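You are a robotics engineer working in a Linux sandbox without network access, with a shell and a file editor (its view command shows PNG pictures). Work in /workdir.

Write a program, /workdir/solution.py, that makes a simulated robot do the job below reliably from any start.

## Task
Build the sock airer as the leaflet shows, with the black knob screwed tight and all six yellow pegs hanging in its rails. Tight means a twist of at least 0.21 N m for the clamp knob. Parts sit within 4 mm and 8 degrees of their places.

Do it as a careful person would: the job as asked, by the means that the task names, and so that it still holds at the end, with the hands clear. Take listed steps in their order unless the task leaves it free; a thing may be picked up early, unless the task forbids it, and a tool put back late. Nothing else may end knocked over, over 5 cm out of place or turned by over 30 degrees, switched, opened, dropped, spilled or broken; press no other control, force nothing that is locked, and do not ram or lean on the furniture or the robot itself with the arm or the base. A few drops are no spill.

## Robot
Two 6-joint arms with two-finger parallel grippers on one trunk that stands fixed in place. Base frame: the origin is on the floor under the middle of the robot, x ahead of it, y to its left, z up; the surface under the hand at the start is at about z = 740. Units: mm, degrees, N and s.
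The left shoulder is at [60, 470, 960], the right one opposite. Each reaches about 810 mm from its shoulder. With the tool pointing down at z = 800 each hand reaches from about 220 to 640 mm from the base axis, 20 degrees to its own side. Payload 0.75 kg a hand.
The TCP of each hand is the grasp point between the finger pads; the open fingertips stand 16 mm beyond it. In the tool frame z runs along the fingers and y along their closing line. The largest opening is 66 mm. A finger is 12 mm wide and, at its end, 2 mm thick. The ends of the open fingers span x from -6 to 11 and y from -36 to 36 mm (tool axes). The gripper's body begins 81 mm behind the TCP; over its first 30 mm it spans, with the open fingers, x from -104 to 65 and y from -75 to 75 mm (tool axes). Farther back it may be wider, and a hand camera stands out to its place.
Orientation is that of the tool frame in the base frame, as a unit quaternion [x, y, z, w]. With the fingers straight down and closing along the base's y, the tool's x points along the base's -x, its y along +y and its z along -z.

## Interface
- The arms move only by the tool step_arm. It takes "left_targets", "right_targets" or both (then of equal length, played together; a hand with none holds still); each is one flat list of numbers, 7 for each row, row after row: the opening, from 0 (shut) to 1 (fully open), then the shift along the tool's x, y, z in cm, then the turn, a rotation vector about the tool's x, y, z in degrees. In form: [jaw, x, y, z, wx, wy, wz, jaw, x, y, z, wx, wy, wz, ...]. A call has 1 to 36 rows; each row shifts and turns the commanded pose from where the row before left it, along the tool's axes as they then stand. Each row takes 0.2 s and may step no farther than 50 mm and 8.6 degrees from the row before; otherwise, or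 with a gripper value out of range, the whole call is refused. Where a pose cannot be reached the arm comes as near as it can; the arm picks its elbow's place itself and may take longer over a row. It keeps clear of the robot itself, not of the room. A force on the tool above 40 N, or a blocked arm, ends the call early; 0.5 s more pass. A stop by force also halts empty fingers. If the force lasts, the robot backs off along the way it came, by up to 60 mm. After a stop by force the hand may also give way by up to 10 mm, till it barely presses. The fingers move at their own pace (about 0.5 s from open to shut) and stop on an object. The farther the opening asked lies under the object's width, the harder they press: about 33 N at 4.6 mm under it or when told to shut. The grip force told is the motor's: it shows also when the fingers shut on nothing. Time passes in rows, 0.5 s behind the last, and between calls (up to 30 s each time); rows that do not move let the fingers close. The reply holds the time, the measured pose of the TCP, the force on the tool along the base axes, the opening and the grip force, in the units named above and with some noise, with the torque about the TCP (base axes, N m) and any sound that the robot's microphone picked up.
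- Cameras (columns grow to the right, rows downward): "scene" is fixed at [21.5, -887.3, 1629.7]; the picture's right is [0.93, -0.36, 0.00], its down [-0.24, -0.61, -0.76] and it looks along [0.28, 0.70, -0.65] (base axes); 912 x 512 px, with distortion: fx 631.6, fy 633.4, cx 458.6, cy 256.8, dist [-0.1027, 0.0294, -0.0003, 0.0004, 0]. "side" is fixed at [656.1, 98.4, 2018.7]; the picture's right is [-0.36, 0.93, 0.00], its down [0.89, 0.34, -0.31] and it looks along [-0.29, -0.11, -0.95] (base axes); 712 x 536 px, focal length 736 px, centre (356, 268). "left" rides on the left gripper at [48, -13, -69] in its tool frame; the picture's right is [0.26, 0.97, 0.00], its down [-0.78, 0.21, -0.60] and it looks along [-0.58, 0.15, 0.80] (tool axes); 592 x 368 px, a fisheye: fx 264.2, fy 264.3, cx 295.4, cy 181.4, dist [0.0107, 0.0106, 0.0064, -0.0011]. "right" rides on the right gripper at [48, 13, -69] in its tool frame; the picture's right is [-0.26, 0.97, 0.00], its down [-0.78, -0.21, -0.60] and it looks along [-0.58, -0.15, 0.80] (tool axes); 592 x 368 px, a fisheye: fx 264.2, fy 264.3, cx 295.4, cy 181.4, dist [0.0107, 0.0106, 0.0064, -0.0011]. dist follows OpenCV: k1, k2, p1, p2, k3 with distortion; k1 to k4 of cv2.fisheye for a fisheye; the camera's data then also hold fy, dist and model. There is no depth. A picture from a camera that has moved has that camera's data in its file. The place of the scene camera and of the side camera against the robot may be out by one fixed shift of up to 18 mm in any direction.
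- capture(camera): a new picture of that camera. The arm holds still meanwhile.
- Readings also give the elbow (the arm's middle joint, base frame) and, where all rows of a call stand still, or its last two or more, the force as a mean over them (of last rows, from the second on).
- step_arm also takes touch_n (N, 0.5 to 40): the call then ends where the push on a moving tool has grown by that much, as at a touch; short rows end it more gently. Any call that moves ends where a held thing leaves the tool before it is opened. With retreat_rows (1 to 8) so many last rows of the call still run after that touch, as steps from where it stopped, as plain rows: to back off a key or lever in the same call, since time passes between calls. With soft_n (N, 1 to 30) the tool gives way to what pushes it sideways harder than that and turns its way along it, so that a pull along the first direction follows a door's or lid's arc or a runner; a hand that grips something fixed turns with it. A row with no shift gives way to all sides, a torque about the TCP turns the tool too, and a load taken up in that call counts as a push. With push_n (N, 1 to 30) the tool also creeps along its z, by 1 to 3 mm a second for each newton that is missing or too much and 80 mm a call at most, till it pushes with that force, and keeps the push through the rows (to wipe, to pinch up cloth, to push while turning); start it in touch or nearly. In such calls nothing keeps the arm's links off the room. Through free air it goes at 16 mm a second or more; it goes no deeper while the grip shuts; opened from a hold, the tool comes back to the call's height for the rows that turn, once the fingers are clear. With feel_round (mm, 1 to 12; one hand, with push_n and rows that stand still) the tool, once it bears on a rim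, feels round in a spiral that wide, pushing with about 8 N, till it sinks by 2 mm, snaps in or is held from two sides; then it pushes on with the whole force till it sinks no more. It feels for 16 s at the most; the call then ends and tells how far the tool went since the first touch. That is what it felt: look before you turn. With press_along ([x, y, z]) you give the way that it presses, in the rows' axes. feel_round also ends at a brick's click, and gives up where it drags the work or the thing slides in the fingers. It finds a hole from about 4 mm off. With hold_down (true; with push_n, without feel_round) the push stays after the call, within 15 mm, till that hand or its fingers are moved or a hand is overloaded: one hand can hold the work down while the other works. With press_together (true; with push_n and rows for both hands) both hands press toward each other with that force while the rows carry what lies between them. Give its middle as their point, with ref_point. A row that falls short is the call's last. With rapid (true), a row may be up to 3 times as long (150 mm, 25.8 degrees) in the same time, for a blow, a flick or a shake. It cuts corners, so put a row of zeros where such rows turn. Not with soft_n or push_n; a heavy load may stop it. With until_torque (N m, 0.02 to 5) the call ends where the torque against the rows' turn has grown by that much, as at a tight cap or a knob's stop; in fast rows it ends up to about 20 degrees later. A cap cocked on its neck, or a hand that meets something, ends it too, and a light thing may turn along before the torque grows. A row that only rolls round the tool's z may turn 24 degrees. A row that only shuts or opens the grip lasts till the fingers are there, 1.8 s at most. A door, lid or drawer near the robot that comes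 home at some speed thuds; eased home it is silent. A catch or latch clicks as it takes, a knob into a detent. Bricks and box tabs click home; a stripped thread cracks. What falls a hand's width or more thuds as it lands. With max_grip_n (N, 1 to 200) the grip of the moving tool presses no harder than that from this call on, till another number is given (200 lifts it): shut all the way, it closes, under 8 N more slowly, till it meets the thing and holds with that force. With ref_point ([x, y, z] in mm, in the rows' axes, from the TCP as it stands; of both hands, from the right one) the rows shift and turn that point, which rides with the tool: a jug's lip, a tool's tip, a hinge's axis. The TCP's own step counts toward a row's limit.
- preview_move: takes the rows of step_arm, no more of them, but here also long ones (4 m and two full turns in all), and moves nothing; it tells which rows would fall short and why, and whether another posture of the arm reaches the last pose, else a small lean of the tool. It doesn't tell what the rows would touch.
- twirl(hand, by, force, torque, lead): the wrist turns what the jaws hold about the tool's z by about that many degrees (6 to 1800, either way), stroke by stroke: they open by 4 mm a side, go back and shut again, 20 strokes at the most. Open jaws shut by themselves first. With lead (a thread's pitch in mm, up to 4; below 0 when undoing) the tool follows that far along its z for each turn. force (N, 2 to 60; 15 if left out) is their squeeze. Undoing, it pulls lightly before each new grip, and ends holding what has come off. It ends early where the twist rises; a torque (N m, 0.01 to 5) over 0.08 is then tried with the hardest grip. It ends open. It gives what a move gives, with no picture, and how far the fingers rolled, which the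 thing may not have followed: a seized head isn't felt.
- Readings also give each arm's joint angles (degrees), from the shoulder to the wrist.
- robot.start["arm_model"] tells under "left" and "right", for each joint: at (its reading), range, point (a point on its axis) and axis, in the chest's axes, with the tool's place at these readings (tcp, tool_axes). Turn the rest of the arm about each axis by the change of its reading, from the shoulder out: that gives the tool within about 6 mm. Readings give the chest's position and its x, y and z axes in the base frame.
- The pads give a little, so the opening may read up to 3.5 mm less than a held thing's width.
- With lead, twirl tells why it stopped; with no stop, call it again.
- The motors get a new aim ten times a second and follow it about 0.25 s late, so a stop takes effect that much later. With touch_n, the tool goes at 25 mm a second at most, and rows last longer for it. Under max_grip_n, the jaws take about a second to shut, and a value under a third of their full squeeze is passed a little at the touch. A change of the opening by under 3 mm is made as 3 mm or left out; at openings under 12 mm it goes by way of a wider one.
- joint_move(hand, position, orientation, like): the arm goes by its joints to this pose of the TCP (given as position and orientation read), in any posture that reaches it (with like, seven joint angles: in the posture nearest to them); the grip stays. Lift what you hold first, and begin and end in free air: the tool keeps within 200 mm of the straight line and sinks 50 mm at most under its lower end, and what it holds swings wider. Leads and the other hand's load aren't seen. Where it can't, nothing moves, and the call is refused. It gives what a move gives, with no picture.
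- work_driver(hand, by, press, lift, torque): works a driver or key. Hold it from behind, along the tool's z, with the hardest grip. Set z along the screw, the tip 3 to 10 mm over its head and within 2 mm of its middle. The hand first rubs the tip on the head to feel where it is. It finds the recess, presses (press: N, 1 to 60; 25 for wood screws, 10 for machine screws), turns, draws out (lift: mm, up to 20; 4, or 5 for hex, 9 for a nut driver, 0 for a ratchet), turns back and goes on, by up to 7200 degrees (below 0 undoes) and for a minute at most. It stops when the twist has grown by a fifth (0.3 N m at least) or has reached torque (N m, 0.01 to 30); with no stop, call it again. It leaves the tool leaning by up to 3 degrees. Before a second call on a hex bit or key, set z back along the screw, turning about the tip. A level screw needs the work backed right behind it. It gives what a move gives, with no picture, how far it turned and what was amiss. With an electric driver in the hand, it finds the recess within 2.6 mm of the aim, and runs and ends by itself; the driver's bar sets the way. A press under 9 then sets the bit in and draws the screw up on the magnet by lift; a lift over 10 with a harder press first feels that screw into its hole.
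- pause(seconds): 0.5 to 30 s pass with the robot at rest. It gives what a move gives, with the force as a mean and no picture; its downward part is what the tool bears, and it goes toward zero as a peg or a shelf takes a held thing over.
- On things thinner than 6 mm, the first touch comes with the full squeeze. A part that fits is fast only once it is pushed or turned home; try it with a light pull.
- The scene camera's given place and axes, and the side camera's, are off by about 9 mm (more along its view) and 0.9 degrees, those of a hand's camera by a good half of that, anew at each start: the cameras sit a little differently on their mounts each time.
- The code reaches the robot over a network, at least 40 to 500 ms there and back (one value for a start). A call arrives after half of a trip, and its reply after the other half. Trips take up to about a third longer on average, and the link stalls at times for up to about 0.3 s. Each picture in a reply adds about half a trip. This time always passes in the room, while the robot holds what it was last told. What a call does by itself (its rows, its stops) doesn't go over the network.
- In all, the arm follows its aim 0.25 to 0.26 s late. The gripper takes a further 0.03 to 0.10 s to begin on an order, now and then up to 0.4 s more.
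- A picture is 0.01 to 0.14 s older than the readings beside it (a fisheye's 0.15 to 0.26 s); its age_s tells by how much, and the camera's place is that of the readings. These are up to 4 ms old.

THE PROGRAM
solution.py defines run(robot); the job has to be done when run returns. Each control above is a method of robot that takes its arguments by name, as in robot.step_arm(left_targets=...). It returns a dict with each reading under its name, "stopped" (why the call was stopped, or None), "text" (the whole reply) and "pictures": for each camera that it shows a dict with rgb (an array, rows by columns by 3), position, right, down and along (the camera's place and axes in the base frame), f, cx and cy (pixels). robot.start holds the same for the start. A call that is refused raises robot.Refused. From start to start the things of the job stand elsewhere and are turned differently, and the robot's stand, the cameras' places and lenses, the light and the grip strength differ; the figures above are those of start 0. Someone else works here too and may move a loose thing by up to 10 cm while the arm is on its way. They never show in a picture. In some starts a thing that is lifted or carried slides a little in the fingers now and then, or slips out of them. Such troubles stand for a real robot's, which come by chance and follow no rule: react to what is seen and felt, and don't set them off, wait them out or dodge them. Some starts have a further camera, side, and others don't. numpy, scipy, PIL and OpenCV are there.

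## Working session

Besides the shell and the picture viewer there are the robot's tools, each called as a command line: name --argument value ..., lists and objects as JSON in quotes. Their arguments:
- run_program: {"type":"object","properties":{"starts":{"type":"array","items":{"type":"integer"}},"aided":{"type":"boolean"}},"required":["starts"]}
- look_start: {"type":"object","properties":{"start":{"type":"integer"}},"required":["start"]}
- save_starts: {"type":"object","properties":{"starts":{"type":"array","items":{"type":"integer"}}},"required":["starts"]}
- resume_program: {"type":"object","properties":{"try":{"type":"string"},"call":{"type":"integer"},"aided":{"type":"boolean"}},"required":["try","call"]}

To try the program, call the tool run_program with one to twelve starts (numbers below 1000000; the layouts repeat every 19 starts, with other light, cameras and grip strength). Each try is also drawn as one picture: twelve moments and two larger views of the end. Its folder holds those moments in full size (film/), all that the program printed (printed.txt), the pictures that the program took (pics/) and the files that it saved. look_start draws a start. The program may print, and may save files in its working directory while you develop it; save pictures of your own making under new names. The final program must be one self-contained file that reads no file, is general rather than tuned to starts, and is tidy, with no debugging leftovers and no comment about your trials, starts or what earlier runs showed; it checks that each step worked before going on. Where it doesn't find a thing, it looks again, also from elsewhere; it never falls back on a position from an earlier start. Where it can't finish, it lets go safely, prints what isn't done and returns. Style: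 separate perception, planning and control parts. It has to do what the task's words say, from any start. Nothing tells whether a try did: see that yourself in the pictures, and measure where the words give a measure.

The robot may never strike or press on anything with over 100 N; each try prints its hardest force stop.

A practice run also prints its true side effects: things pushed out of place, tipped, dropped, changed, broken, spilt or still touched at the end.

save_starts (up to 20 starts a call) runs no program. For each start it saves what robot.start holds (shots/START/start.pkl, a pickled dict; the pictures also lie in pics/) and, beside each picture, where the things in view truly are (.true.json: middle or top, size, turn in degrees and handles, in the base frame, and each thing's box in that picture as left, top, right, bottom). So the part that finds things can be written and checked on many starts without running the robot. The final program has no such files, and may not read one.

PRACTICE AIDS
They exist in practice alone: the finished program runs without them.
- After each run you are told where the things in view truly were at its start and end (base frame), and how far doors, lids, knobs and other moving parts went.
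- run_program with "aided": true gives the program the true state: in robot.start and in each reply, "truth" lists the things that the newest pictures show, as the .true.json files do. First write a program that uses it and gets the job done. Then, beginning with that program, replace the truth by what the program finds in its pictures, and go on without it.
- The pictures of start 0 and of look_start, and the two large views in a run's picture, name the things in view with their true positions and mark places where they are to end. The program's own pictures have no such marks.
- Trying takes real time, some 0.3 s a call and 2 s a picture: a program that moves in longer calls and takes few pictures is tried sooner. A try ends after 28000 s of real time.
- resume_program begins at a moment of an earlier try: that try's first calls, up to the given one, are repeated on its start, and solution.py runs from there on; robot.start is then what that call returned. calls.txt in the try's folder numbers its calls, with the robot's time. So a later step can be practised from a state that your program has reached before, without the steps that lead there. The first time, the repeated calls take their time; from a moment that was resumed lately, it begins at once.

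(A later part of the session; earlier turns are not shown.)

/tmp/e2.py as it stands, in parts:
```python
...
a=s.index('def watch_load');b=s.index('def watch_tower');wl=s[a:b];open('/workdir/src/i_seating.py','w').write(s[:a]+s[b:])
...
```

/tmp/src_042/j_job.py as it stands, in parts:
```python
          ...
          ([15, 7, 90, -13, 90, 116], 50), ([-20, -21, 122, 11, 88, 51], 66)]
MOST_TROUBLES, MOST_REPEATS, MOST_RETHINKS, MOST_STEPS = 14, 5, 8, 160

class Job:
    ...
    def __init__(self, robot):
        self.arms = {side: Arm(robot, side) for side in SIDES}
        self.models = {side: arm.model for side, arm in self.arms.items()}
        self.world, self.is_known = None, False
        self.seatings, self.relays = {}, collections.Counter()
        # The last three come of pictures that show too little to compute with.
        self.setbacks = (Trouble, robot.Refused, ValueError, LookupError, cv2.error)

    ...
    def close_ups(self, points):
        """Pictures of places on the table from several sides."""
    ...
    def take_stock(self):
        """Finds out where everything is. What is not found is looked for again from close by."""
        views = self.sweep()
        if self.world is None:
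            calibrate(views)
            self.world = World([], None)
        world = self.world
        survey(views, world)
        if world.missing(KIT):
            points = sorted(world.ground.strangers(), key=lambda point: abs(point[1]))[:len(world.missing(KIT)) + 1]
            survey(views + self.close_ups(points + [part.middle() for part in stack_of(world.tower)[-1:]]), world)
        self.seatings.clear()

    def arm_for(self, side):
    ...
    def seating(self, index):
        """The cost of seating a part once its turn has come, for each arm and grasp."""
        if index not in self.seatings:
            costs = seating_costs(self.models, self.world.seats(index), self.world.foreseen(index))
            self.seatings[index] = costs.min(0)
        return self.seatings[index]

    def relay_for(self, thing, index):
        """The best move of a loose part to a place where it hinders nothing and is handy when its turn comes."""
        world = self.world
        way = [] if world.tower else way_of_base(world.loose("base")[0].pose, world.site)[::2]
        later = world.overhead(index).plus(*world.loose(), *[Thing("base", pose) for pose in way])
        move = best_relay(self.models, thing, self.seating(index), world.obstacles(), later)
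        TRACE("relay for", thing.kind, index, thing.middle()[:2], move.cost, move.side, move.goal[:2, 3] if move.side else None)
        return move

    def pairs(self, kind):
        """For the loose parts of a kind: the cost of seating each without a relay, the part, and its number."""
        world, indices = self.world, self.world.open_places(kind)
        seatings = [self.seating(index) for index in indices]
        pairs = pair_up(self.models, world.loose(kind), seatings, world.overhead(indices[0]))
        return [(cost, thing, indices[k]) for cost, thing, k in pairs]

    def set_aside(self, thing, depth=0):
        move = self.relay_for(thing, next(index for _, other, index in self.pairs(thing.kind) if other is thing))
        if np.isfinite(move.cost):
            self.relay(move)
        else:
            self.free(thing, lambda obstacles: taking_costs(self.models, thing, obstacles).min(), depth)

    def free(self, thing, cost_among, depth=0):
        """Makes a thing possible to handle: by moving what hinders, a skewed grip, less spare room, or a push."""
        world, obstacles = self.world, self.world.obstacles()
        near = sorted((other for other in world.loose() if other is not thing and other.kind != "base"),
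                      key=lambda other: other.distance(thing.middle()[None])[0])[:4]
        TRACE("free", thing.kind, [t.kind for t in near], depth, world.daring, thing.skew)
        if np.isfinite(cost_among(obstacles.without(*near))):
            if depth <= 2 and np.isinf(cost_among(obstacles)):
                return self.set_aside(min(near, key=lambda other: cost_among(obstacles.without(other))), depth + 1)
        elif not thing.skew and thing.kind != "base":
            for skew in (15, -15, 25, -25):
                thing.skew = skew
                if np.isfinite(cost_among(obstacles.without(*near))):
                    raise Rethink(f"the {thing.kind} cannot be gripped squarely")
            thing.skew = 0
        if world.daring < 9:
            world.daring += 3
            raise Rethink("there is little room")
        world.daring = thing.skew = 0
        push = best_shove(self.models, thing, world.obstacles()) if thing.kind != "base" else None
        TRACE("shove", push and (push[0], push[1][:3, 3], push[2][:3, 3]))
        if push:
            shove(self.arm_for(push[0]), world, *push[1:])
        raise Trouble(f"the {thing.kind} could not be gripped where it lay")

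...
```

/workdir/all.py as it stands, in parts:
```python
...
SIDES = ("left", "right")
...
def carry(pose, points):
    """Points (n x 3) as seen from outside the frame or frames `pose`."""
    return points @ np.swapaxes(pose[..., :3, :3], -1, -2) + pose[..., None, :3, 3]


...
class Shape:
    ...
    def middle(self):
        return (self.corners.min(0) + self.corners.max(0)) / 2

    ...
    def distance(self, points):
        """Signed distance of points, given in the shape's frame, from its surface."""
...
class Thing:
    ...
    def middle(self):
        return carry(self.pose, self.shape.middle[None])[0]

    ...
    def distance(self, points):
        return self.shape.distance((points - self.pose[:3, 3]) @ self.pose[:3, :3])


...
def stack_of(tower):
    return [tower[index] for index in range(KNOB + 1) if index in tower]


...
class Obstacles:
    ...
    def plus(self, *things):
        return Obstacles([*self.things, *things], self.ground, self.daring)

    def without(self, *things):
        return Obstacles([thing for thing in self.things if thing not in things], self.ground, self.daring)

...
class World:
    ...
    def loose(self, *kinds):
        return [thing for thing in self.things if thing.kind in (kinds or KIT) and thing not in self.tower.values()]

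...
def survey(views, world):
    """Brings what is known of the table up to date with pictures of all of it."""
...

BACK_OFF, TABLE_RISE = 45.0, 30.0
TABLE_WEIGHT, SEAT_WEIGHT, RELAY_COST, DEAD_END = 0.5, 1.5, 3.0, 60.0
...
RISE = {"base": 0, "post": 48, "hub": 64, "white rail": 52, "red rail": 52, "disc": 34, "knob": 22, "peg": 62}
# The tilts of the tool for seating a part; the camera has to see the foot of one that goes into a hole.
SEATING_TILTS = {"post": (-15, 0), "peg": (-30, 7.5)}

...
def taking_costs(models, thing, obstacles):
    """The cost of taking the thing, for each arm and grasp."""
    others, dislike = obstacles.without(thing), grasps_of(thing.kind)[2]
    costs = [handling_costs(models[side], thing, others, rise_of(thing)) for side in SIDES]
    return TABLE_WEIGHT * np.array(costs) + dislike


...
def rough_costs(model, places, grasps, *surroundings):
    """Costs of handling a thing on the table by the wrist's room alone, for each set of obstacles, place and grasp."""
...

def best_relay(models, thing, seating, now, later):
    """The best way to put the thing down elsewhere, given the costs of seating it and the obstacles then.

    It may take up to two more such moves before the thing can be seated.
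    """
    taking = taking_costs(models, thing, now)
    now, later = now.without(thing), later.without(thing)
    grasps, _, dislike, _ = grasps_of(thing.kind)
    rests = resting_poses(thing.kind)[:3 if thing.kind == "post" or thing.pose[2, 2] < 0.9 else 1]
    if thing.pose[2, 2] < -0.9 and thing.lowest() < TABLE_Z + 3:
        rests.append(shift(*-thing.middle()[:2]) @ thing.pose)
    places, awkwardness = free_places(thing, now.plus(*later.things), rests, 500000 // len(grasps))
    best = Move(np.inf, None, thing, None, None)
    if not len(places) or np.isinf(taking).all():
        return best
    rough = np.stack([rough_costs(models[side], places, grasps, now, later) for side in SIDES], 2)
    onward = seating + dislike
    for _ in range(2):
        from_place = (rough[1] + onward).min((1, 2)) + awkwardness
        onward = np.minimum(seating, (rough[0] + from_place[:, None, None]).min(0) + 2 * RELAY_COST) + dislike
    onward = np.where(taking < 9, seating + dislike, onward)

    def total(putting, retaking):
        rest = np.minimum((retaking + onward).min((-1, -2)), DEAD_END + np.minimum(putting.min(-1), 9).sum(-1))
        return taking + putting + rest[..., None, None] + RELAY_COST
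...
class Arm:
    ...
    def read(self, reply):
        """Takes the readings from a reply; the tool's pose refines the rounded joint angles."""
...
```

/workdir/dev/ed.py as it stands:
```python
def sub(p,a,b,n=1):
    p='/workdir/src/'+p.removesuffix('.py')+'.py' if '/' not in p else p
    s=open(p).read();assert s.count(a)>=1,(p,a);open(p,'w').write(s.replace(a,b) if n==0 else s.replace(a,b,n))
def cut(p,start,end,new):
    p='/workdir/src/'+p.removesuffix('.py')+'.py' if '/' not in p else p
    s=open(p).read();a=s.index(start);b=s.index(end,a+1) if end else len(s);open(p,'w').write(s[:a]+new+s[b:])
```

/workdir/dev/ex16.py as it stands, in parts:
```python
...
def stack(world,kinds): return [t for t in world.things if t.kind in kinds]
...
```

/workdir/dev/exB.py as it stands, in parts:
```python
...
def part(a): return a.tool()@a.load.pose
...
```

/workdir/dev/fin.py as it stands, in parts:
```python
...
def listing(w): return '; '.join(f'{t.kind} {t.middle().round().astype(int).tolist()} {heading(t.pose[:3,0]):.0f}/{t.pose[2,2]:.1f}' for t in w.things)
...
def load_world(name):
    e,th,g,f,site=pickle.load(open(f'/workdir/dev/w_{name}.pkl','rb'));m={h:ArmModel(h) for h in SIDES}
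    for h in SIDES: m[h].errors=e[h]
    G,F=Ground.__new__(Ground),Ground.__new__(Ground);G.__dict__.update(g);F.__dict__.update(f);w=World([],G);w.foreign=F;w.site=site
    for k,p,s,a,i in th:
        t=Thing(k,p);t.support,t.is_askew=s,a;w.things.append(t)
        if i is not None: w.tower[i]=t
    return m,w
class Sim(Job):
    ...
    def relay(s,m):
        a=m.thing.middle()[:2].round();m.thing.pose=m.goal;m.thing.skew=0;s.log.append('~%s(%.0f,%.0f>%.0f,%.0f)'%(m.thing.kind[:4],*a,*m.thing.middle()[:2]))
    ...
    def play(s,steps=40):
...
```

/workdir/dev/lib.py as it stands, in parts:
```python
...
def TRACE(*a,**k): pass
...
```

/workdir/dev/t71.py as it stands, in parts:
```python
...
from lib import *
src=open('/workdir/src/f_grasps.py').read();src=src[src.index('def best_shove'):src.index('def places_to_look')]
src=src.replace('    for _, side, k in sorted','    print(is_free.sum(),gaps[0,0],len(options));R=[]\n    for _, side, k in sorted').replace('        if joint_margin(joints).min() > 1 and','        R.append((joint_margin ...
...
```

```bash
cd /workdir; cat dev/fin.py; echo ------; cat dev/t74.py; echo ------; cat dev/t77.py; echo -----; cat dev/sim.py
```

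```text
"""Pictures of a run of the final build: call number -> file"""
import glob,re,json,cv2,numpy as np
def shots(run):
    run='/workdir/runs/'+run
    calls=[(int(l.split()[0]),float(l.split()[1])) for l in open(run+'/calls.txt') if 'capture' in l]
    fs=sorted((f for f in glob.glob(run+'/pics/*.png') if not f.split('/')[-1].startswith('000')),key=lambda f:int(f.split('/')[-1].split('_')[0]))
    return {c:(t,f) for (c,t),f in zip(calls,fs)}
def picture(f):
    p=json.load(open(f[:-4]+'.json'));p['rgb']=cv2.imread(f)[...,::-1].copy();return p
import lib
from lib import *
def all_views(run,models):
    """call -> View; the opening is guessed (survey poses: as commanded, else 66)"""
    out={};rm={}
    st=pickle.load(open('/workdir/shots/0/start.pkl','rb'))
    for h in SIDES: rm[h]=inverse(tcp(st,h))@campose(st['pictures'][h])
    for c,(t,f) in shots(run).items():
        h='left' if 'left' in f.split('/')[-1] else 'right';p=picture(f);q=solve_joints(SHOULDERS[h],campose(p)@inverse(rm[h]))
        d=[np.abs(mirrored(j,h)-q).max() for j,_ in SURVEY];k=int(np.argmin(d))
        out[c]=(p,h,q,SURVEY[k][1] if d[k]<4 else None)
    return out
def view(V,c,models,opening=66):
    p,h,q,o=V[c];return View(p,models[h],q,opening if o is None else o)
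def sweeps(V):
    res=[];cur=[]
    for c,(p,h,q,o) in V.items():
        if o is not None and (not cur or c-cur[-1]<8) and not (cur and h=='left' and V[cur[-1]][1]=='right'): cur.append(c)
        else:
            if len(cur)>6: res.append(cur)
            cur=[c] if o is not None else []
    return res+([cur] if len(cur)>6 else [])
def first_world(run):
    import os
    f=f'/workdir/runs/{run}/first.pkl';models={h:ArmModel(h) for h in SIDES};V=all_views(run,models)
    if os.path.exists(f):
        e,th,g=pickle.load(open(f,'rb'))
        for h in SIDES: models[h].errors=e[h]
        G=Ground.__new__(Ground);G.__dict__.update(g);w=World([Thing(*t) for t in th],G);w.foreign=G;return V,models,w
    views=[view(V,c,models) for c in sweeps(V)[0]];calibrate(views);w=World([],None);survey(views,w)
    pickle.dump(({h:models[h].errors for h in SIDES},[(t.kind,t.pose) for t in w.things],w.ground.__dict__),open(f,'wb'));return V,models,w
def listing(w): return '; '.join(f'{t.kind} {t.middle().round().astype(int).tolist()} {heading(t.pose[:3,0]):.0f}/{t.pose[2,2]:.1f}' for t in w.things)
def with_tower(w,x,y,yaw,indices):
    site=shift(x,y,TABLE_Z)@turn('z',yaw);w.site=site
    for i in indices:
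        c=w.loose(KIT[i]);w.things.remove(c[0]);t=Thing(KIT[i],site@AIRER[i].pose);w.tower[i]=t;w.things.append(t)
def save_world(name,m,w): pickle.dump(({h:m[h].errors for h in SIDES},[(t.kind,t.pose,t.support,t.is_askew,next((i for i,u in w.tower.items() if u is t),None)) for t in w.things],w.ground.__dict__,w.foreign.__dict__,w.site),open(f'/workdir/dev/w_{name}.pkl','wb'))
def load_world(name):
    e,th,g,f,site=pickle.load(open(f'/workdir/dev/w_{name}.pkl','rb'));m={h:ArmModel(h) for h in SIDES}
    for h in SIDES: m[h].errors=e[h]
    G,F=Ground.__new__(Ground),Ground.__new__(Ground);G.__dict__.update(g);F.__dict__.update(f);w=World([],G);w.foreign=F;w.site=site
    for k,p,s,a,i in th:
        t=Thing(k,p);t.support,t.is_askew=s,a;w.things.append(t)
        if i is not None: w.tower[i]=t
    return m,w
class Sim(Job):
    def __init__(s,m,w): s.models=m;s.world=w;s.seatings={};s.relays=collections.Counter();s.log=[]
    def info(s,m,pose):
        T=pose@m.grasp.pose;q=s.models[m.side].joints(T);return '%s%.0f/%.0f'%(m.side[0],angle_between(T[:3,2],-Z),q[2])
    def relay(s,m):
        a=m.thing.middle()[:2].round();m.thing.pose=m.goal;m.thing.skew=0;s.log.append('~%s(%.0f,%.0f>%.0f,%.0f)'%(m.thing.kind[:4],*a,*m.thing.middle()[:2]))
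    def slide(s,m): s.log.append('slide'+s.info(m,m.goal));m.thing.pose=m.goal
    def seat(s,m): s.log.append(m.thing.kind[:4].upper()+s.info(m,m.goal.pose(ENTRY[m.thing.kind])));s.world.add(m.thing,m.goal)
    def arm_for(s,side): raise Trouble('SHOVE')
    def play(s,steps=40):
        w=s.world
        try:
            for _ in range(steps):
                if not w.open_places(): return ''
                if KNOB in w.tower: w.is_tight=True
                try: s.step()
                except Rethink as e: s.log.append('SKEW' if 'squarely' in str(e) else 'DARE')
                else: w.daring=0
            return 'LOOP'
        except Trouble as e: return str(e)
------
from fin import *
V,m,w=first_world('042_start111');with_tower(w,329,-56,157,range(5))
survey([view(V,c,m) for c in sweeps(V)[1]],w);print(listing(w),sorted(w.tower));save_world('111',m,w)
cv2.imwrite('/workdir/view/top.png',cv2.resize(topview(w.ground,w.things),None,fx=1.5,fy=1.5))
lib.TRACE=lambda *a,**k:print(*a)
j=Sim(m,w);print(j.play(5),j.log)
------
from fin import *
V,m,w=first_world('042_start106');views=[view(V,c,m) for c in sweeps(V)[0]];label_colours(views)
g=w.ground;cells=np.argwhere((g.heights>0)&(length(g.origin+6*np.moveaxis(np.indices(g.heights.shape),0,-1)-[290,-125])<30));P=np.append(g.origin+6*cells.mean(0),749);print(P,g.heights[tuple(cells.T)].max())
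vt=Votes(views,6.0,280,w.things);i,j=np.round(cells.mean(0)).astype(int)
for k in (0,1,2,3): print('z',k,'seen\n',vt.share(*COLOURS)[i-2:i+3,j-2:j+3,k].round(1).tolist(),'\nbare',vt.share('table','clear')[i-2:i+3,j-2:j+3,k].round(1).tolist()) if k==1 else 0
ims=[]
for v in views:
    lab,r=sight_around(v,w.things);c=v.cells(v.project(P[None]))
    if r[c][0]>0:
        print(v.camera[:3,3].round(),COLOURS[lab[c][0]]);im=crop(v,[],P,4,(40,30));cv2.circle(im,(160,120),6,(0,0,255),1);ims.append(im)
lib.TRACE=lambda *a,**k:print(*a)
known=[t for t in w.things if t.kind!='knob'];find_things(views,['knob'],known)
for Q in ([429,-489,751],[479,-258,751]):
    t=Thing('knob',shift(Q[0],Q[1],740));
    for v in best_views(views,t,3): ims.append(crop(v,[t],np.array(Q,float),4,(40,30)))
mont(ims,'/workdir/view/a.png',4)
-----
exec(open('/workdir/dev/layouts.py').read().split("if __name__")[0])
from multiprocessing import Pool
OUT=[]
def TRACE(*a,**k): OUT.append(' '.join('%.1f'%x if isinstance(x,float) else str(x) for x in a))
def fake_world(n):
    tr=layout_truth(n);things=truth_things(tr)
    for t in tr:
        if t['tilt']>20: things.append(Thing('peg',shift(*t['centre'][:2])@turn('z',t['yaw'])@resting_poses('peg')[1]))
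    if not any(t.kind=='post block' for t in things): p=[t for t in things if t.kind=='post'][0];things.append(Thing('post block',p.pose@shift(z=-6)))
    if not any(t.kind=='cover' for t in things): b=[t for t in things if t.kind=='peg block'][0];things.append(Thing('cover',shift(b.pose[0,3]+55,b.pose[1,3]-220,740)))
    c=[t for t in things if t.kind=='cover'][0].pose[:2,3];dx,dy=c-[410,-415]
    g=Ground.__new__(Ground);g.step=6.;g.origin=TABLE_BOUNDS[0];x,y=np.meshgrid(np.arange(180,780,6.),np.arange(-600,600,6.),indexing='ij')
    g.table=(x>255+dx)&(y<350+dy);g.heights=np.zeros(x.shape)
    g.heights[(x>584+dx)&(y>-150+dy)&(y<270+dy)]=20
    g.heights[(abs(x-490-dx)<45)&(abs(y+510-dy)<45)]=270;g.heights[(abs(x-380-dx)<20)&(abs(y+510-dy)<20)]=110;g.heights[(y<-570+dy)]=100;g.heights[(x>580+dx)&(y<-490+dy)]=280
    g.wall=255+dx+520;g.fill_in();return World(things,g),(dx,dy)
class Sim(Job):
    def __init__(s,w):
        s.models={h:ArmModel(h) for h in SIDES};s.world=w;s.seatings={};s.relays=collections.Counter();s.log=[]
    def info(s,m,pose):
        T=pose@m.grasp.pose;q=s.models[m.side].joints(T);return '%s%.0f/%.0f'%(m.side[0],angle_between(T[:3,2],-Z),q[2])
    def relay(s,m): s.log.append('~'+m.thing.kind[:4]);m.thing.pose=m.goal
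    def slide(s,m): s.log.append('slide'+s.info(m,m.goal));m.thing.pose=m.goal
    def seat(s,m): s.log.append(m.thing.kind[:4].upper()+s.info(m,m.goal.pose(ENTRY[m.thing.kind])));s.world.add(m.thing,m.goal)
REAL={0:1007,1:39,13:123456,**{k:k for k in (2,3,4,5,6,7,8,9,11)}}
def one(n):
    OUT.clear();w,d=fake_world(n)
    if n in REAL:
        g=pickle.load(open(f'/workdir/runs/007_start{REAL[n]}/world.pkl','rb'))[2];lab,c=ndimage.label(g.heights)
        for k in range(1,c+1):
            if (lab==k).sum()<70 and np.argwhere(lab==k)[:,1].mean()*6-600>-400: g.heights[lab==k]=0
        solid=g.heights[...,None]>np.arange(60)*6;g.free=(ndimage.distance_transform_edt(~solid,6)-3).astype(np.float32);w.ground=g
    j=Sim(w);t0=time.time();err=''
    try:
        for _ in range(28):
            if not w.open_places(): break
            if KNOB in w.tower: w.is_tight=True
            try: j.place_base() if not w.tower else j.add_part(KIT[w.open_places()[0]])
            except Rethink: j.log.append('DARE')
            else: w.daring=0
        else: err='LOOP'
    except Trouble as e: err=str(e)
    global J;J=j
    open(f'/workdir/view/sim{n}.txt','w').write('\n'.join(OUT))
    return f'{n} {np.round(d,-1)} site {w.site[:2,3]} {heading(w.site[:3,0]):.0f} {time.time()-t0:.0f}s {err} '+' '.join(j.log)
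if __name__=='__main__':
    with Pool(2) as p:
        for r in p.imap(one,[int(a) for a in sys.argv[1:]] or range(19)): print(r,flush=True)
```

```bash
cd /workdir; sed -n 262,322p src/d_finding.py; cat src/e_planning.py
```

```text
def fit_resting(views, thing, others):
    """Fits a thing that lies on the table, tries its other ways to stand, and returns the support."""
    tries = []
    schedule = (7, 5, 4, 3, 2, 1.5, 1) if thing.kind in ("base", "cover") else (3, 2, 1.5, 1)
    for pose in look_alikes(views, thing, others):
        trial = Thing(thing.kind, pose)
        support = adjust(views, {trial: lying_freedom(trial, 5, 12)}, schedule, screens=others, view_spreads=STILL)
        tries.append((support[trial] - 0.04 * (1 - trial.pose[2, 2]), trial.pose))
    support, thing.pose = max(tries, key=lambda entry: entry[0])
    see_way_up(views, thing, others)
    return support


def look_alikes(views, thing, others):
    """Poses that colours alone cannot tell from the thing's own."""
    if thing.kind == "base":
        return thing.pose @ turn("z", [0, 30, 60])
    if thing.kind == "knob":
        upright, lying = resting_poses("knob")
        return shift(*thing.middle()[:2]) @ np.array([upright, *turn("z", np.arange(0, 180, 30)) @ lying])
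    if thing.kind == "post":
        bounds = [10, 10, 0, 0, 0, 5 + 40 * thing.pose[2, 2]]
        moves = likely_moves(views, [thing], others, shift(*thing.middle()), bounds)
        return [thing.pose, *(moves[:2] @ thing.pose)]
    axis = {"peg": 2, "white rail": 0, "red rail": 0}.get(thing.kind)
    if axis is None:
        return [thing.pose]
    if abs(thing.pose[2, axis]) > 0.9:
        return shift(*thing.middle()) @ turn("z", np.arange(0, 180, 30)) @ shift(*-thing.middle()) @ thing.pose
    return [shift(*thing.middle()[:2]) @ turn("z", heading(thing.pose[:3, axis]) - heading(rest[:3, axis])) @ rest
            for rest in resting_poses(thing.kind) if abs(rest[2, axis]) < 0.9]


def overlaps(a, b):
    return (b.distance(carry(a.pose, a.shape.cloud(max(4.0, a.shape.radius / 20), -99, -1))) < -5).any()


def find_things(views, kinds, known, ignored=(), foreign=None):
    """Finds things of the given kinds (one for each mention) beside the known ones and off the `foreign` ground."""
    if not kinds:
        return []
    votes = Votes(views, 4.0, 108, ignored)
    found = []
    for kind in [kind for kind in SEARCH_ORDER if kind in kinds]:
        wanted, rated = kinds.count(kind), []
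        others = known + found
        candidates = votes.best_poses(kind, others, wanted + 3, foreign)
        candidates = [(score, pose) for score, pose in candidates if score > candidates[:wanted][-1][0] - 0.25]
        if kind == "post":
            candidates += [(1.2, block.pose @ shift(z=6)) for block in others if block.kind == "post block"]
        for score, pose in candidates:
            thing = Thing(kind, pose)
            thing.support = fit_resting(best_views(views, thing, 6), thing, others)
            rated.append((score + 1.5 * thing.support, thing))
        TRACE("candidates", kind, [(r[1].middle()[:2].round().tolist(), round(float(r[0]), 2), round(float(r[1].support), 2)) for r in rated])
        for _, thing in sorted(rated, key=lambda entry: -entry[0]):
            rivals = [other for other in known + found if (kind, other.kind) != ("post", "post block")]
            is_borne_out = thing.support > LEAST_SUPPORT.get(kind, 0.38)
            if wanted and is_borne_out and not any(overlaps(thing, other) for other in rivals):
                found.append(thing)


# ======================================================================================
# Planning: room for the arm, and paths
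# ======================================================================================

PATH_ROOM = 16.0
# For each round of the search for a path: the room to keep, and how widely new corners are scattered.
PATH_ROUNDS = ((PATH_ROOM, 8), (PATH_ROOM, 16), (PATH_ROOM, 28), (11, 12), (11, 20), (7, 12), (7, 30), (7, 20))
TRAVEL_PER_DEGREE = np.array([9, 9, 7, 3.5, 3.5, 2.2])


def box_points(low, high, step):
    """Points on the surface of a box, at most `step` apart."""
    axes = [np.linspace(a, b, int(np.ceil((b - a) / step)) + 1) for a, b in zip(low, high)]
    grid = np.stack(np.meshgrid(*axes), -1).reshape(-1, 3)
    return grid[((grid == low) | (grid == high)).any(1)]


@functools.cache
def gripper_spheres(side, opening):
    """Centres and radii of spheres that cover a gripper, in the tool frame."""
    pieces = []
    for back in (0, 5, 10, 16, 23, 31, 41, 52, 66, 82):
        taper, outer = min(back, 52), 37 if back > 45 else 2 + 0.433 * back
        cut = box_points((-1.5 - 0.352 * taper, opening / 2 + 0.095 * back, 16 - back),
                         (9 + 0.2 * taper, opening / 2 + outer, 16 - back), 6 + back / 4)
        pieces += [(cut * [1, s, 1], min(2 + back / 7, 8)) for s in (1, -1)]
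    camera_y = -13 if side == "left" else 13
    pieces += [(box_points((-28, -63, -113), (28, 63, -93), 22), 18),
               (box_points((-92, -18, -118), (-45, 18, -93), 22), 18),
               (box_points((42, camera_y - 10, -100), (56, camera_y + 10, -76), 22), 18),
               (np.outer([-135, -165, -200], Z), 46)]
    return np.concatenate([c for c, _ in pieces]), np.concatenate([np.full(len(c), r) for c, r in pieces])


class Obstacles:
    """Everything that the arm has to keep off. `daring` is taken off the spare room between the gripper and the kit."""

    def __init__(self, things, ground, daring):
        self.things, self.ground, self.daring = list(things), ground, daring

    def plus(self, *things):
        return Obstacles([*self.things, *things], self.ground, self.daring)

    def without(self, *things):
        return Obstacles([thing for thing in self.things if thing not in things], self.ground, self.daring)

    def clearance(self, centres, radii):
        """For each set of spheres (... x n x 3), the least gap to an obstacle, up to PATH_ROOM."""
        points = centres.reshape(-1, 3)
        reach = np.broadcast_to(radii + PATH_ROOM, centres.shape[:-1]).ravel()
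        free = np.minimum(self.ground.distance(points), reach)
        x, y, z = points.T.copy()
        for thing in self.things:
            corners = carry(thing.pose, thing.shape.corners)
            middle, half = (corners.max(0) + corners.min(0)) / 2, np.ptp(corners, axis=0) / 2
            near = np.nonzero(z - reach < middle[2] + half[2])[0]
            near = near[np.abs(y[near] - middle[1]) < half[1] + reach[near]]
            near = near[np.abs(x[near] - middle[0]) < half[0] + reach[near]]
            allowance = self.daring * (thing.kind != "cover") * np.minimum((reach[near] - PATH_ROOM) / 10, 1)
            free[near] = np.minimum(free[near], thing.distance(points[near]) + allowance)
        return (free.reshape(centres.shape[:-1]) - radii).min(-1)


class FloorRoom:
    """A map of how far each place on the table is from its edges and from what stands on or over it."""

    def __init__(self, obstacles):
        ground = obstacles.ground
        self.step, self.origin = ground.step, ground.origin
        free = (ground.table & ~ndimage.binary_dilation(ground.heights, iterations=4)).astype(np.uint8)
        for hull in (hull for thing in obstacles.things for hull in thing.hulls()):
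            cells = np.round((hull[:, :2] - self.origin) / self.step).astype(np.int32)
            cv2.fillConvexPoly(free, cv2.convexHull(cells[:, ::-1].copy()), 0)
        self.room = (ndimage.distance_transform_edt(np.pad(free, 1))[1:-1, 1:-1] - 0.5) * self.step

    def at(self, points):
        cells = (points[..., :2] - self.origin) / self.step
        return ndimage.map_coordinates(self.room, cells.reshape(-1, 2).T, order=1).reshape(cells.shape[:-1])

    def places(self, least, stride):
        """Places with at least that much room, on every `stride`-th cell."""
        return self.origin + np.argwhere(self.room[::stride, ::stride] >= least) * stride * self.step


class Body:
    """Spheres that cover an arm's forearm, its gripper and the thing that it holds."""

    def __init__(self, model, opening, load=None):
        self.model = model
        self.centres, self.radii = gripper_spheres(model.side, round(opening))
        if load is not None:
            points = carry(load.pose, load.shape.edges[::2, 0])
            self.centres = np.concatenate([self.centres, points])
            self.radii = np.append(self.radii, np.full(len(points), 2.0))

    def spheres(self, joints):
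        elbow, _, tool = self.model.frames(np.nan_to_num(joints))
        forearm = carry(elbow, np.outer(np.linspace(60, FOREARM, 7), X))
        return np.concatenate([carry(tool, self.centres), forearm], -2), np.append(self.radii, np.full(7, 42.0))

    def clearance(self, obstacles, joints):
        return obstacles.clearance(*self.spheres(joints))


def travel(a, b):
    """Roughly how far the gripper moves between two sets of joint angles."""
    return length((b - a) * TRAVEL_PER_DEGREE)


def plan_path(body, obstacles, start, goal):
    """Joint angles at the corners of a clear path, or None. Near its ends it may be tighter."""
    ends = np.array([start, goal])
    end_room = body.clearance(obstacles, ends)
    end_spheres = body.spheres(ends)[0][:, :-7:10]

    def are_clear(joints, room):
        centres, radii = body.spheres(joints)
        away = length(centres[:, None, :-7:10] - end_spheres).mean(-1)
        needed = np.minimum((end_room - 1.5 + away * room / 60).min(-1), room - 0.5)
        return obstacles.clearance(centres, radii) >= needed

    @functools.cache
    def is_joined(a, b, room):
        steps = np.linspace(nodes[a], nodes[b], int(travel(nodes[a], nodes[b]) / 9) + 2)
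        return are_clear(steps[2::5], room).all() and are_clear(steps, room).all()

    def search(room):
        queue, reached = [(0.0, 0.0, [0])], set()
        for _ in range(1500):
            if not queue:
                break
            _, so_far, route = heapq.heappop(queue)
            node = route[-1]
            if node in reached or (node and not is_joined(route[-2], node, room)):
                continue
            if node == 1:
                return nodes[route]
            reached.add(node)
            costs = so_far + travel(nodes[node], nodes) + 40
            for other, outlook in enumerate(costs + 1.3 * travel(nodes, goal)):
                if other not in reached:
                    heapq.heappush(queue, (outlook, costs[other], route + [other]))
        return None

    if end_room[1] < end_room[0]:
        path = plan_path(body, obstacles, goal, start)
        return None if path is None else path[::-1]
    rng, tools = np.random.default_rng(0), body.model.tool(ends)
    rises = [body.model.joints(shift(z=[30, 70, 130]) @ tool) for tool in tools]
    folds = [end + np.outer([4, 10, 20], fold)
             for end in ends for fold in ([0, -1, 0, 0, 0, 0], [0, -1.5, 1.2, 0, 0, 0])]
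    nodes, fresh = ends, np.concatenate(rises + folds)
    for room, spread in PATH_ROUNDS:
        fresh = fresh[joint_margin(fresh) > 0]
        nodes = np.concatenate([nodes, fresh[are_clear(fresh, room)]])
        path = search(room)
        if path is not None:
            return path
        along = np.clip(rng.uniform(-0.3, 1.3, (30, 1)), 0, 1)
        scatter = rng.normal(size=(30, 6)) * [0.6, 0.6, 1, 1, 1, 1.5] - [0, 0.6, 0, 0, 0, 0]
        between = start + (goal - start) * along + spread * scatter
        beside = [body.model.joints(shift(*(5 * spread * (rng.normal(size=(15, 3)) + 0.7 * Z)).T) @ tool)
                  for tool in tools]
        fresh = np.concatenate([between, *beside])
    return None


def straight_path(model, start, goal, step=10.0):
    """Joint angles along the straight way between two poses of the tool."""
    twist = to_twist(inverse(start) @ goal)
    count = int(max(length(twist[:3]), 4 * length(twist[3:])) / step) + 1
    return model.joints(np.array([start @ from_twist(twist * k / count) for k in range(1, count + 1)]))
```

```bash
cd /workdir; cat dev/t76.py; export OMP_NUM_THREADS=1; cd dev; timeout 300 python t76.py | cut -c1-200 | head -70
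```

```text
from lib import *
for run in sorted(glob.glob('/workdir/runs/03[78]_*')+glob.glob('/workdir/runs/041_*')):
    tr=open(run+'/trace.txt').read().split('\n');res=[l.split() for l in tr if 'RESULT knob' in l]
    if not res: continue
    a=max(int(l.split()[0]) for l in tr if 'gripped knob' in l and int(l.split()[0])<int(res[0][0]));b=int(res[-1][0])
    out=[]
    for n,k,r in load(run):
        if n=='note' and k['tag']=='view' and a<=k['call']<=b and k['things'] and k['things'][-1][0]=='knob':
            P=inverse(k['tool'])@k['things'][-1][1];out.append(np.degrees(np.arctan2(P[0,2],-P[2,2])))
    sup=[l.split()[5] for l in tr if ' load knob' in l and a<=int(l.split()[0])<=b]
    print(run[14:],'tries',[r[7][0] for r in res],'tilt',np.round(out).astype(int).tolist()[:14],'sup',' '.join(s[1:] for s in sup[:8]))
037_start29 tries ['T'] tilt [-10, -10, -12] sup .68 .67 .68
037_start30 tries ['T'] tilt [23, 23, 24, 37] sup .56 .56 .64 .59
037_start49 tries ['T'] tilt [23, 23, 23, 24] sup .57 .64 .58 .70
037_start50 tries ['T'] tilt [-10, -10, -10, -10] sup .68 .79 .76 .66
037_start53 tries ['T'] tilt [-10, -10, -10, -13] sup .63 .68 .68 .71
037_start54 tries ['F'] tilt [-40, -40, -40] sup .78 .70 .73
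037_start55 tries ['F', 'F', 'F', 'F', 'F', 'F', 'F', 'T'] tilt [53, 54, 54, 54, 54, 54, 54, 54, 54, 54, 54, 54, 54, 54] sup .61 .69 .67 .71 .70 .72 .72 .75
037_start56 tries ['T'] tilt [-9, -9, -10, -11] sup .60 .62 .59 .63
038_start51 tries ['T'] tilt [-17, -17, -17, -19] sup .71 .74 .72 .67
038_start54 tries ['F', 'F', 'T'] tilt [-31, -31, -31, -31, -31, -31, -31, -31, -31, -31, -31, -31, -33] sup .61 .67 .64 .67 .70 .68 .74 .73
038_start55 tries ['T'] tilt [-17, -17, -17, -19] sup .61 .74 .75 .64
038_start57 tries ['T'] tilt [-4, -3, -7] sup .57 .68 .66
038_start58 tries ['T'] tilt [-11, -11, -11, -10] sup .66 .66 .64 .71
038_start59 tries ['T'] tilt [-11, -11, -11, -13] sup .66 .74 .74 .76
038_start60 tries ['T'] tilt [-22, -22, -22, -25] sup .70 .69 .70 .67
038_start62 tries ['T'] tilt [-17, -17, -17, -19] sup .62 .68 .66 .56
038_start68 tries ['T'] tilt [23, 24, 20, 18] sup .52 .56 .55 .56
041_start80 tries ['T'] tilt [-9, -9, -9, -11] sup .61 .64 .65 .68
041_start82 tries ['T'] tilt [-17, -16, -16] sup .62 .67 .69
041_start83 tries ['T'] tilt [6, 5, 2] sup .65 .65 .63
041_start84 tries ['T'] tilt [-21, -20, -22] sup .61 .68 .68
041_start85 tries ['T'] tilt [23, 24, 25, 25] sup .60 .77 .71 .61
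041_start86 tries ['T'] tilt [-9, -10, -10, -13] sup .55 .63 .67 .58
041_start88 tries ['T'] tilt [-9, -8, -10] sup .66 .65 .69
041_start90 tries ['F', 'F', 'F', 'F', 'T'] tilt [34, 34, 34, 35, 35, 35, 35, 36, 36, 37, 37, 37, 37, 36] sup .56 .61 .59 .59 .52 .57 .60 .59
041_start94 tries ['T'] tilt [-10, -10, -10, -7] sup .65 .67 .69 .53
```

```bash
cd /workdir; cat dev/ed.py; cat > /tmp/e1.py <<'EOF'
exec(open('/workdir/dev/ed.py').read())
sub('f_grasps','''# The tilts of the tool for seating a part; the camera has to see the foot of one that goes into a hole.
SEATING_TILTS = {"post": (-15, 0), "peg": (-30, 7.5)}''','''# The tilts of the tool for seating a part. The camera has to see the foot of one that goes into a hole, and the
# knob from the side.
SEATING_TILTS = {"post": (-15, 0), "peg": (-30, 7.5), "knob": (-22.5, 7.5)}''')
sub('f_grasps','''def best_relay(models, thing, seating, now, later):
    """The best way to put the thing down elsewhere, given the costs of seating it and the obstacles then.

    It may take up to two more such moves before the thing can be seated.
    """''','''def best_relay(models, thing, seating, now, later, hindered):
    """The best way to put the thing down elsewhere, given the costs of seating it and the obstacles then.

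    It should end up well away from the `hindered` things. It may take up to two more moves before it can be seated.
    """''')
sub('f_grasps','''    rough = np.stack([rough_costs(models[side], places, grasps, now, later) for side in SIDES], 2)
''','''    for other in hindered:
        awkwardness += np.maximum(ELBOW_ROOM - other.distance(carry(places, thing.shape.middle[None])[:, 0]), 0) / 3
    rough = np.stack([rough_costs(models[side], places, grasps, now, later) for side in SIDES], 2)
''')
sub('f_grasps','BACK_OFF, TABLE_RISE = 45.0, 30.0','BACK_OFF, TABLE_RISE, ELBOW_ROOM = 45.0, 30.0, 170.0')
sub('j_job','''    def relay_for(self, thing, index):''','''    def relay_for(self, thing, index, hindered=()):''')
sub('j_job','''self.seating(index), world.obstacles(), later)''','''self.seating(index), world.obstacles(), later, hindered)''')
cut('j_job','    def set_aside(self, thing, depth=0):','        elif not thing.skew and','''    def set_aside(self, thing, hindered=()):
        index = next(index for _, other, index in self.pairs(thing.kind) if other is thing)
        move = self.relay_for(thing, index, hindered)
        if np.isfinite(move.cost):
            self.relay(move)
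        else:
            self.free(thing, lambda obstacles: taking_costs(self.models, thing, obstacles).min(), hindered)

    def free(self, thing, cost_among, hindered=()):
        """Makes a thing possible to handle: by moving what hinders, a skewed grip, less spare room, or a push.

        `hindered` are the things that wait for this one to be moved.
        """
        def harmlessness(other):
            return cost_among(obstacles.without(other)), -cost_among(obstacles.without(*near).plus(other))

        world, obstacles = self.world, self.world.obstacles()
        near = sorted((other for other in world.loose() if other is not thing and other.kind != "base"),
                      key=lambda other: other.distance(thing.middle()[None])[0])[:4]
        TRACE("free", thing.kind, [t.kind for t in near], len(hindered), world.daring, thing.skew)
        if np.isfinite(cost_among(obstacles.without(*near))):
            if len(hindered) <= 2 and self.clearings[thing] < MOST_CLEARINGS and np.isinf(cost_among(obstacles)):
                self.clearings[thing] += 1
                return self.set_aside(min(near, key=harmlessness), (*hindered, thing))
''')
sub('j_job','''MOST_TROUBLES, MOST_REPEATS, MOST_RETHINKS, MOST_STEPS = 14, 5, 8, 160''','''MOST_TROUBLES, MOST_REPEATS, MOST_RETHINKS, MOST_CLEARINGS, MOST_STEPS = 14, 5, 8, 8, 160''')
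sub('j_job','''        self.seatings, self.relays = {}, collections.Counter()''','''        self.seatings, self.relays, self.clearings = {}, collections.Counter(), collections.Counter()''')
sub('j_job','''            survey(views + self.close_ups(points + [part.middle() for part in stack_of(world.tower)[-1:]]), world)
        self.seatings.clear()''','''            survey(views + self.close_ups(points + [part.middle() for part in stack_of(world.tower)[-1:]]), world)
        self.seatings.clear()
        self.clearings.clear()''')
EOF
python /tmp/e1.py; sed -i 's/s.relays=collections.Counter();/s.relays=collections.Counter();s.clearings=collections.Counter();/' dev/fin.py dev/sim.py; git -C /workdir status 2>/dev/null | head -3; grep -n "def set_aside" -A42 src/j_job.py; head -12 dev/lib.py | cut -c1-200
```

```text
def sub(p,a,b,n=1):
    p='/workdir/src/'+p.removesuffix('.py')+'.py' if '/' not in p else p
    s=open(p).read();assert s.count(a)>=1,(p,a);open(p,'w').write(s.replace(a,b) if n==0 else s.replace(a,b,n))
def cut(p,start,end,new):
    p='/workdir/src/'+p.removesuffix('.py')+'.py' if '/' not in p else p
    s=open(p).read();a=s.index(start);b=s.index(end,a+1) if end else len(s);open(p,'w').write(s[:a]+new+s[b:])
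114:    def set_aside(self, thing, hindered=()):
115-        index = next(index for _, other, index in self.pairs(thing.kind) if other is thing)
116-        move = self.relay_for(thing, index, hindered)
117-        if np.isfinite(move.cost):
118-            self.relay(move)
119-        else:
120-            self.free(thing, lambda obstacles: taking_costs(self.models, thing, obstacles).min(), hindered)
121-
122-    def free(self, thing, cost_among, hindered=()):
123-        """Makes a thing possible to handle: by moving what hinders, a skewed grip, less spare room, or a push.
124-
125-        `hindered` are the things that wait for this one to be moved.
126-        """
127-        def harmlessness(other):
128-            return cost_among(obstacles.without(other)), -cost_among(obstacles.without(*near).plus(other))
129-
130-        world, obstacles = self.world, self.world.obstacles()
131-        near = sorted((other for other in world.loose() if other is not thing and other.kind != "base"),
132-                      key=lambda other: other.distance(thing.middle()[None])[0])[:4]
133-        TRACE("free", thing.kind, [t.kind for t in near], len(hindered), world.daring, thing.skew)
134-        if np.isfinite(cost_among(obstacles.without(*near))):
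135-            if len(hindered) <= 2 and self.clearings[thing] < MOST_CLEARINGS and np.isinf(cost_among(obstacles)):
136-                self.clearings[thing] += 1
137-                return self.set_aside(min(near, key=harmlessness), (*hindered, thing))
138-        elif not thing.skew and thing.kind != "base":
139-            for skew in (15, -15, 25, -25):
140-                thing.skew = skew
141-                if np.isfinite(cost_among(obstacles.without(*near))):
142-                    raise Rethink(f"the {thing.kind} cannot be gripped squarely")
143-            thing.skew = 0
144-        if world.daring < 9:
145-            world.daring += 3
146-            raise Rethink("there is little room")
147-        world.daring = thing.skew = 0
148-        push = best_shove(self.models, thing, world.obstacles()) if thing.kind != "base" else None
149-        TRACE("shove", push and (push[0], push[1][:3, 3], push[2][:3, 3]))
150-        if push:
151-            shove(self.arm_for(push[0]), world, *push[1:])
152-        raise Trouble(f"the {thing.kind} could not be gripped where it lay")
153-
154-    def choose_site(self):
155-        world, base = self.world, self.world.loose("base")[0]
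156-        loose = [thing for thing in world.loose() if thing is not base]
import sys,glob,pickle,time,json
sys.path[:0]=['/workdir/dev','/workdir']
exec(compile(''.join(open(f).read() for f in sorted(glob.glob('/workdir/src/*.py'))),'/workdir/all.py','exec'))
open('/workdir/all.py','w').write(''.join(open(f).read() for f in sorted(glob.glob('/workdir/src/*.py'))))
def TRACE(*a,**k): pass
def CHECK(*a): pass
from logs import load,full,pic
from mont import mont
np.set_printoptions(suppress=True,linewidth=220,precision=2)
cv2.setNumThreads(1)
KIND={'airer base':'base','airer post':'post','square hub':'hub','white rail':'white rail','red rail':'red rail','sock peg':'peg','round clamp disc':'disc','clamp knob':'knob','peg block':'peg block',
def tcp(rep,h): return pose_of(Rotation.from_quat(rep[h+'_orientation']).as_matrix(),rep[h+'_position'])
```

```bash
cd /workdir; sed -i 's/ELBOW_ROOM/WORKING_ROOM/g' src/f_grasps.py; export OMP_NUM_THREADS=1; cd dev; cat > t78.py <<'EOF'
from fin import *
for name in sys.argv[1:]:
    m,w=load_world(name);print(listing(w))
    lib.TRACE=lambda *a,**k:print(*a) if a[0] in('free','shove') else 0
    j=Sim(m,w);t=time.time();print(name,j.play(30),j.log,time.time()-t)
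EOF
(timeout 550 python t78.py 111 > /tmp/o111.txt 2>&1 &) ; timeout 550 python t78.py 108 | cut -c1-900; sleep 20; cut -c1-900 /tmp/o111.txt
```

```text
peg block [332, -183, 758] 91/1.0; post block [502, -293, 760] 4/1.0; peg [343, 184, 772] 69/1.0; peg [541, -214, 772] 17/1.0; peg [582, -291, 772] 53/1.0; peg [467, -224, 772] -5/1.0; peg [418, -235, 772] -121/1.0; cover [403, -420, 793] -0/1.0; peg [275, -182, 772] -68/1.0; base [322, 37, 766] -118/1.0; post [322, 37, 857] -119/1.0; hub [322, 37, 912] -118/1.0; white rail [322, 37, 927] -118/1.0; red rail [322, 37, 927] -30/1.0; disc [323, 37, 941] -119/1.0; knob [316, -58, 751] -0/1.0
108  ['~knob(316,-58>372,-336)', 'KNOBr22/67', 'PEGr0/72', 'PEGr15/74', 'PEGl8/85', 'PEGr30/48', '~peg(467,-224>498,12)', 'PEGl30/84', '~peg(418,-235>528,54)', 'PEGl22/54'] 17.816836833953857
base [331, -58, 766] 165/1.0; post [331, -58, 857] 165/1.0; hub [332, -58, 912] 166/1.0; white rail [332, -58, 927] 165/1.0; red rail [332, -58, 927] -104/1.0; peg block [365, -199, 758] 92/1.0; post block [503, -264, 760] 85/1.0; peg [590, -287, 772] 75/1.0; peg [377, -340, 772] 8/1.0; peg [430, -303, 772] 95/1.0; peg [436, -260, 772] -73/1.0; knob [558, 8, 751] -0/1.0; cover [419, -415, 793] 2/1.0; disc [485, -424, 745] 14/1.0; peg [589, -352, 772] -100/1.0; peg [583, -414, 772] 138/1.0
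free disc ['peg', 'peg', 'peg', 'peg'] 0 0.0 0
free disc ['peg', 'peg', 'peg', 'peg'] 0 0 0
111  ['~peg(583,-414>486,-174)', '~peg(589,-352>312,-318)', '~disc(485,-424>708,-324)', 'DISCr30/97', '~knob(558,8>396,282)', 'KNOBl22/58', 'PEGr0/71', 'PEGr0/68', 'PEGr0/88', 'PEGr22/67', 'PEGr30/72', 'PEGr22/60'] 25.536321878433228
```

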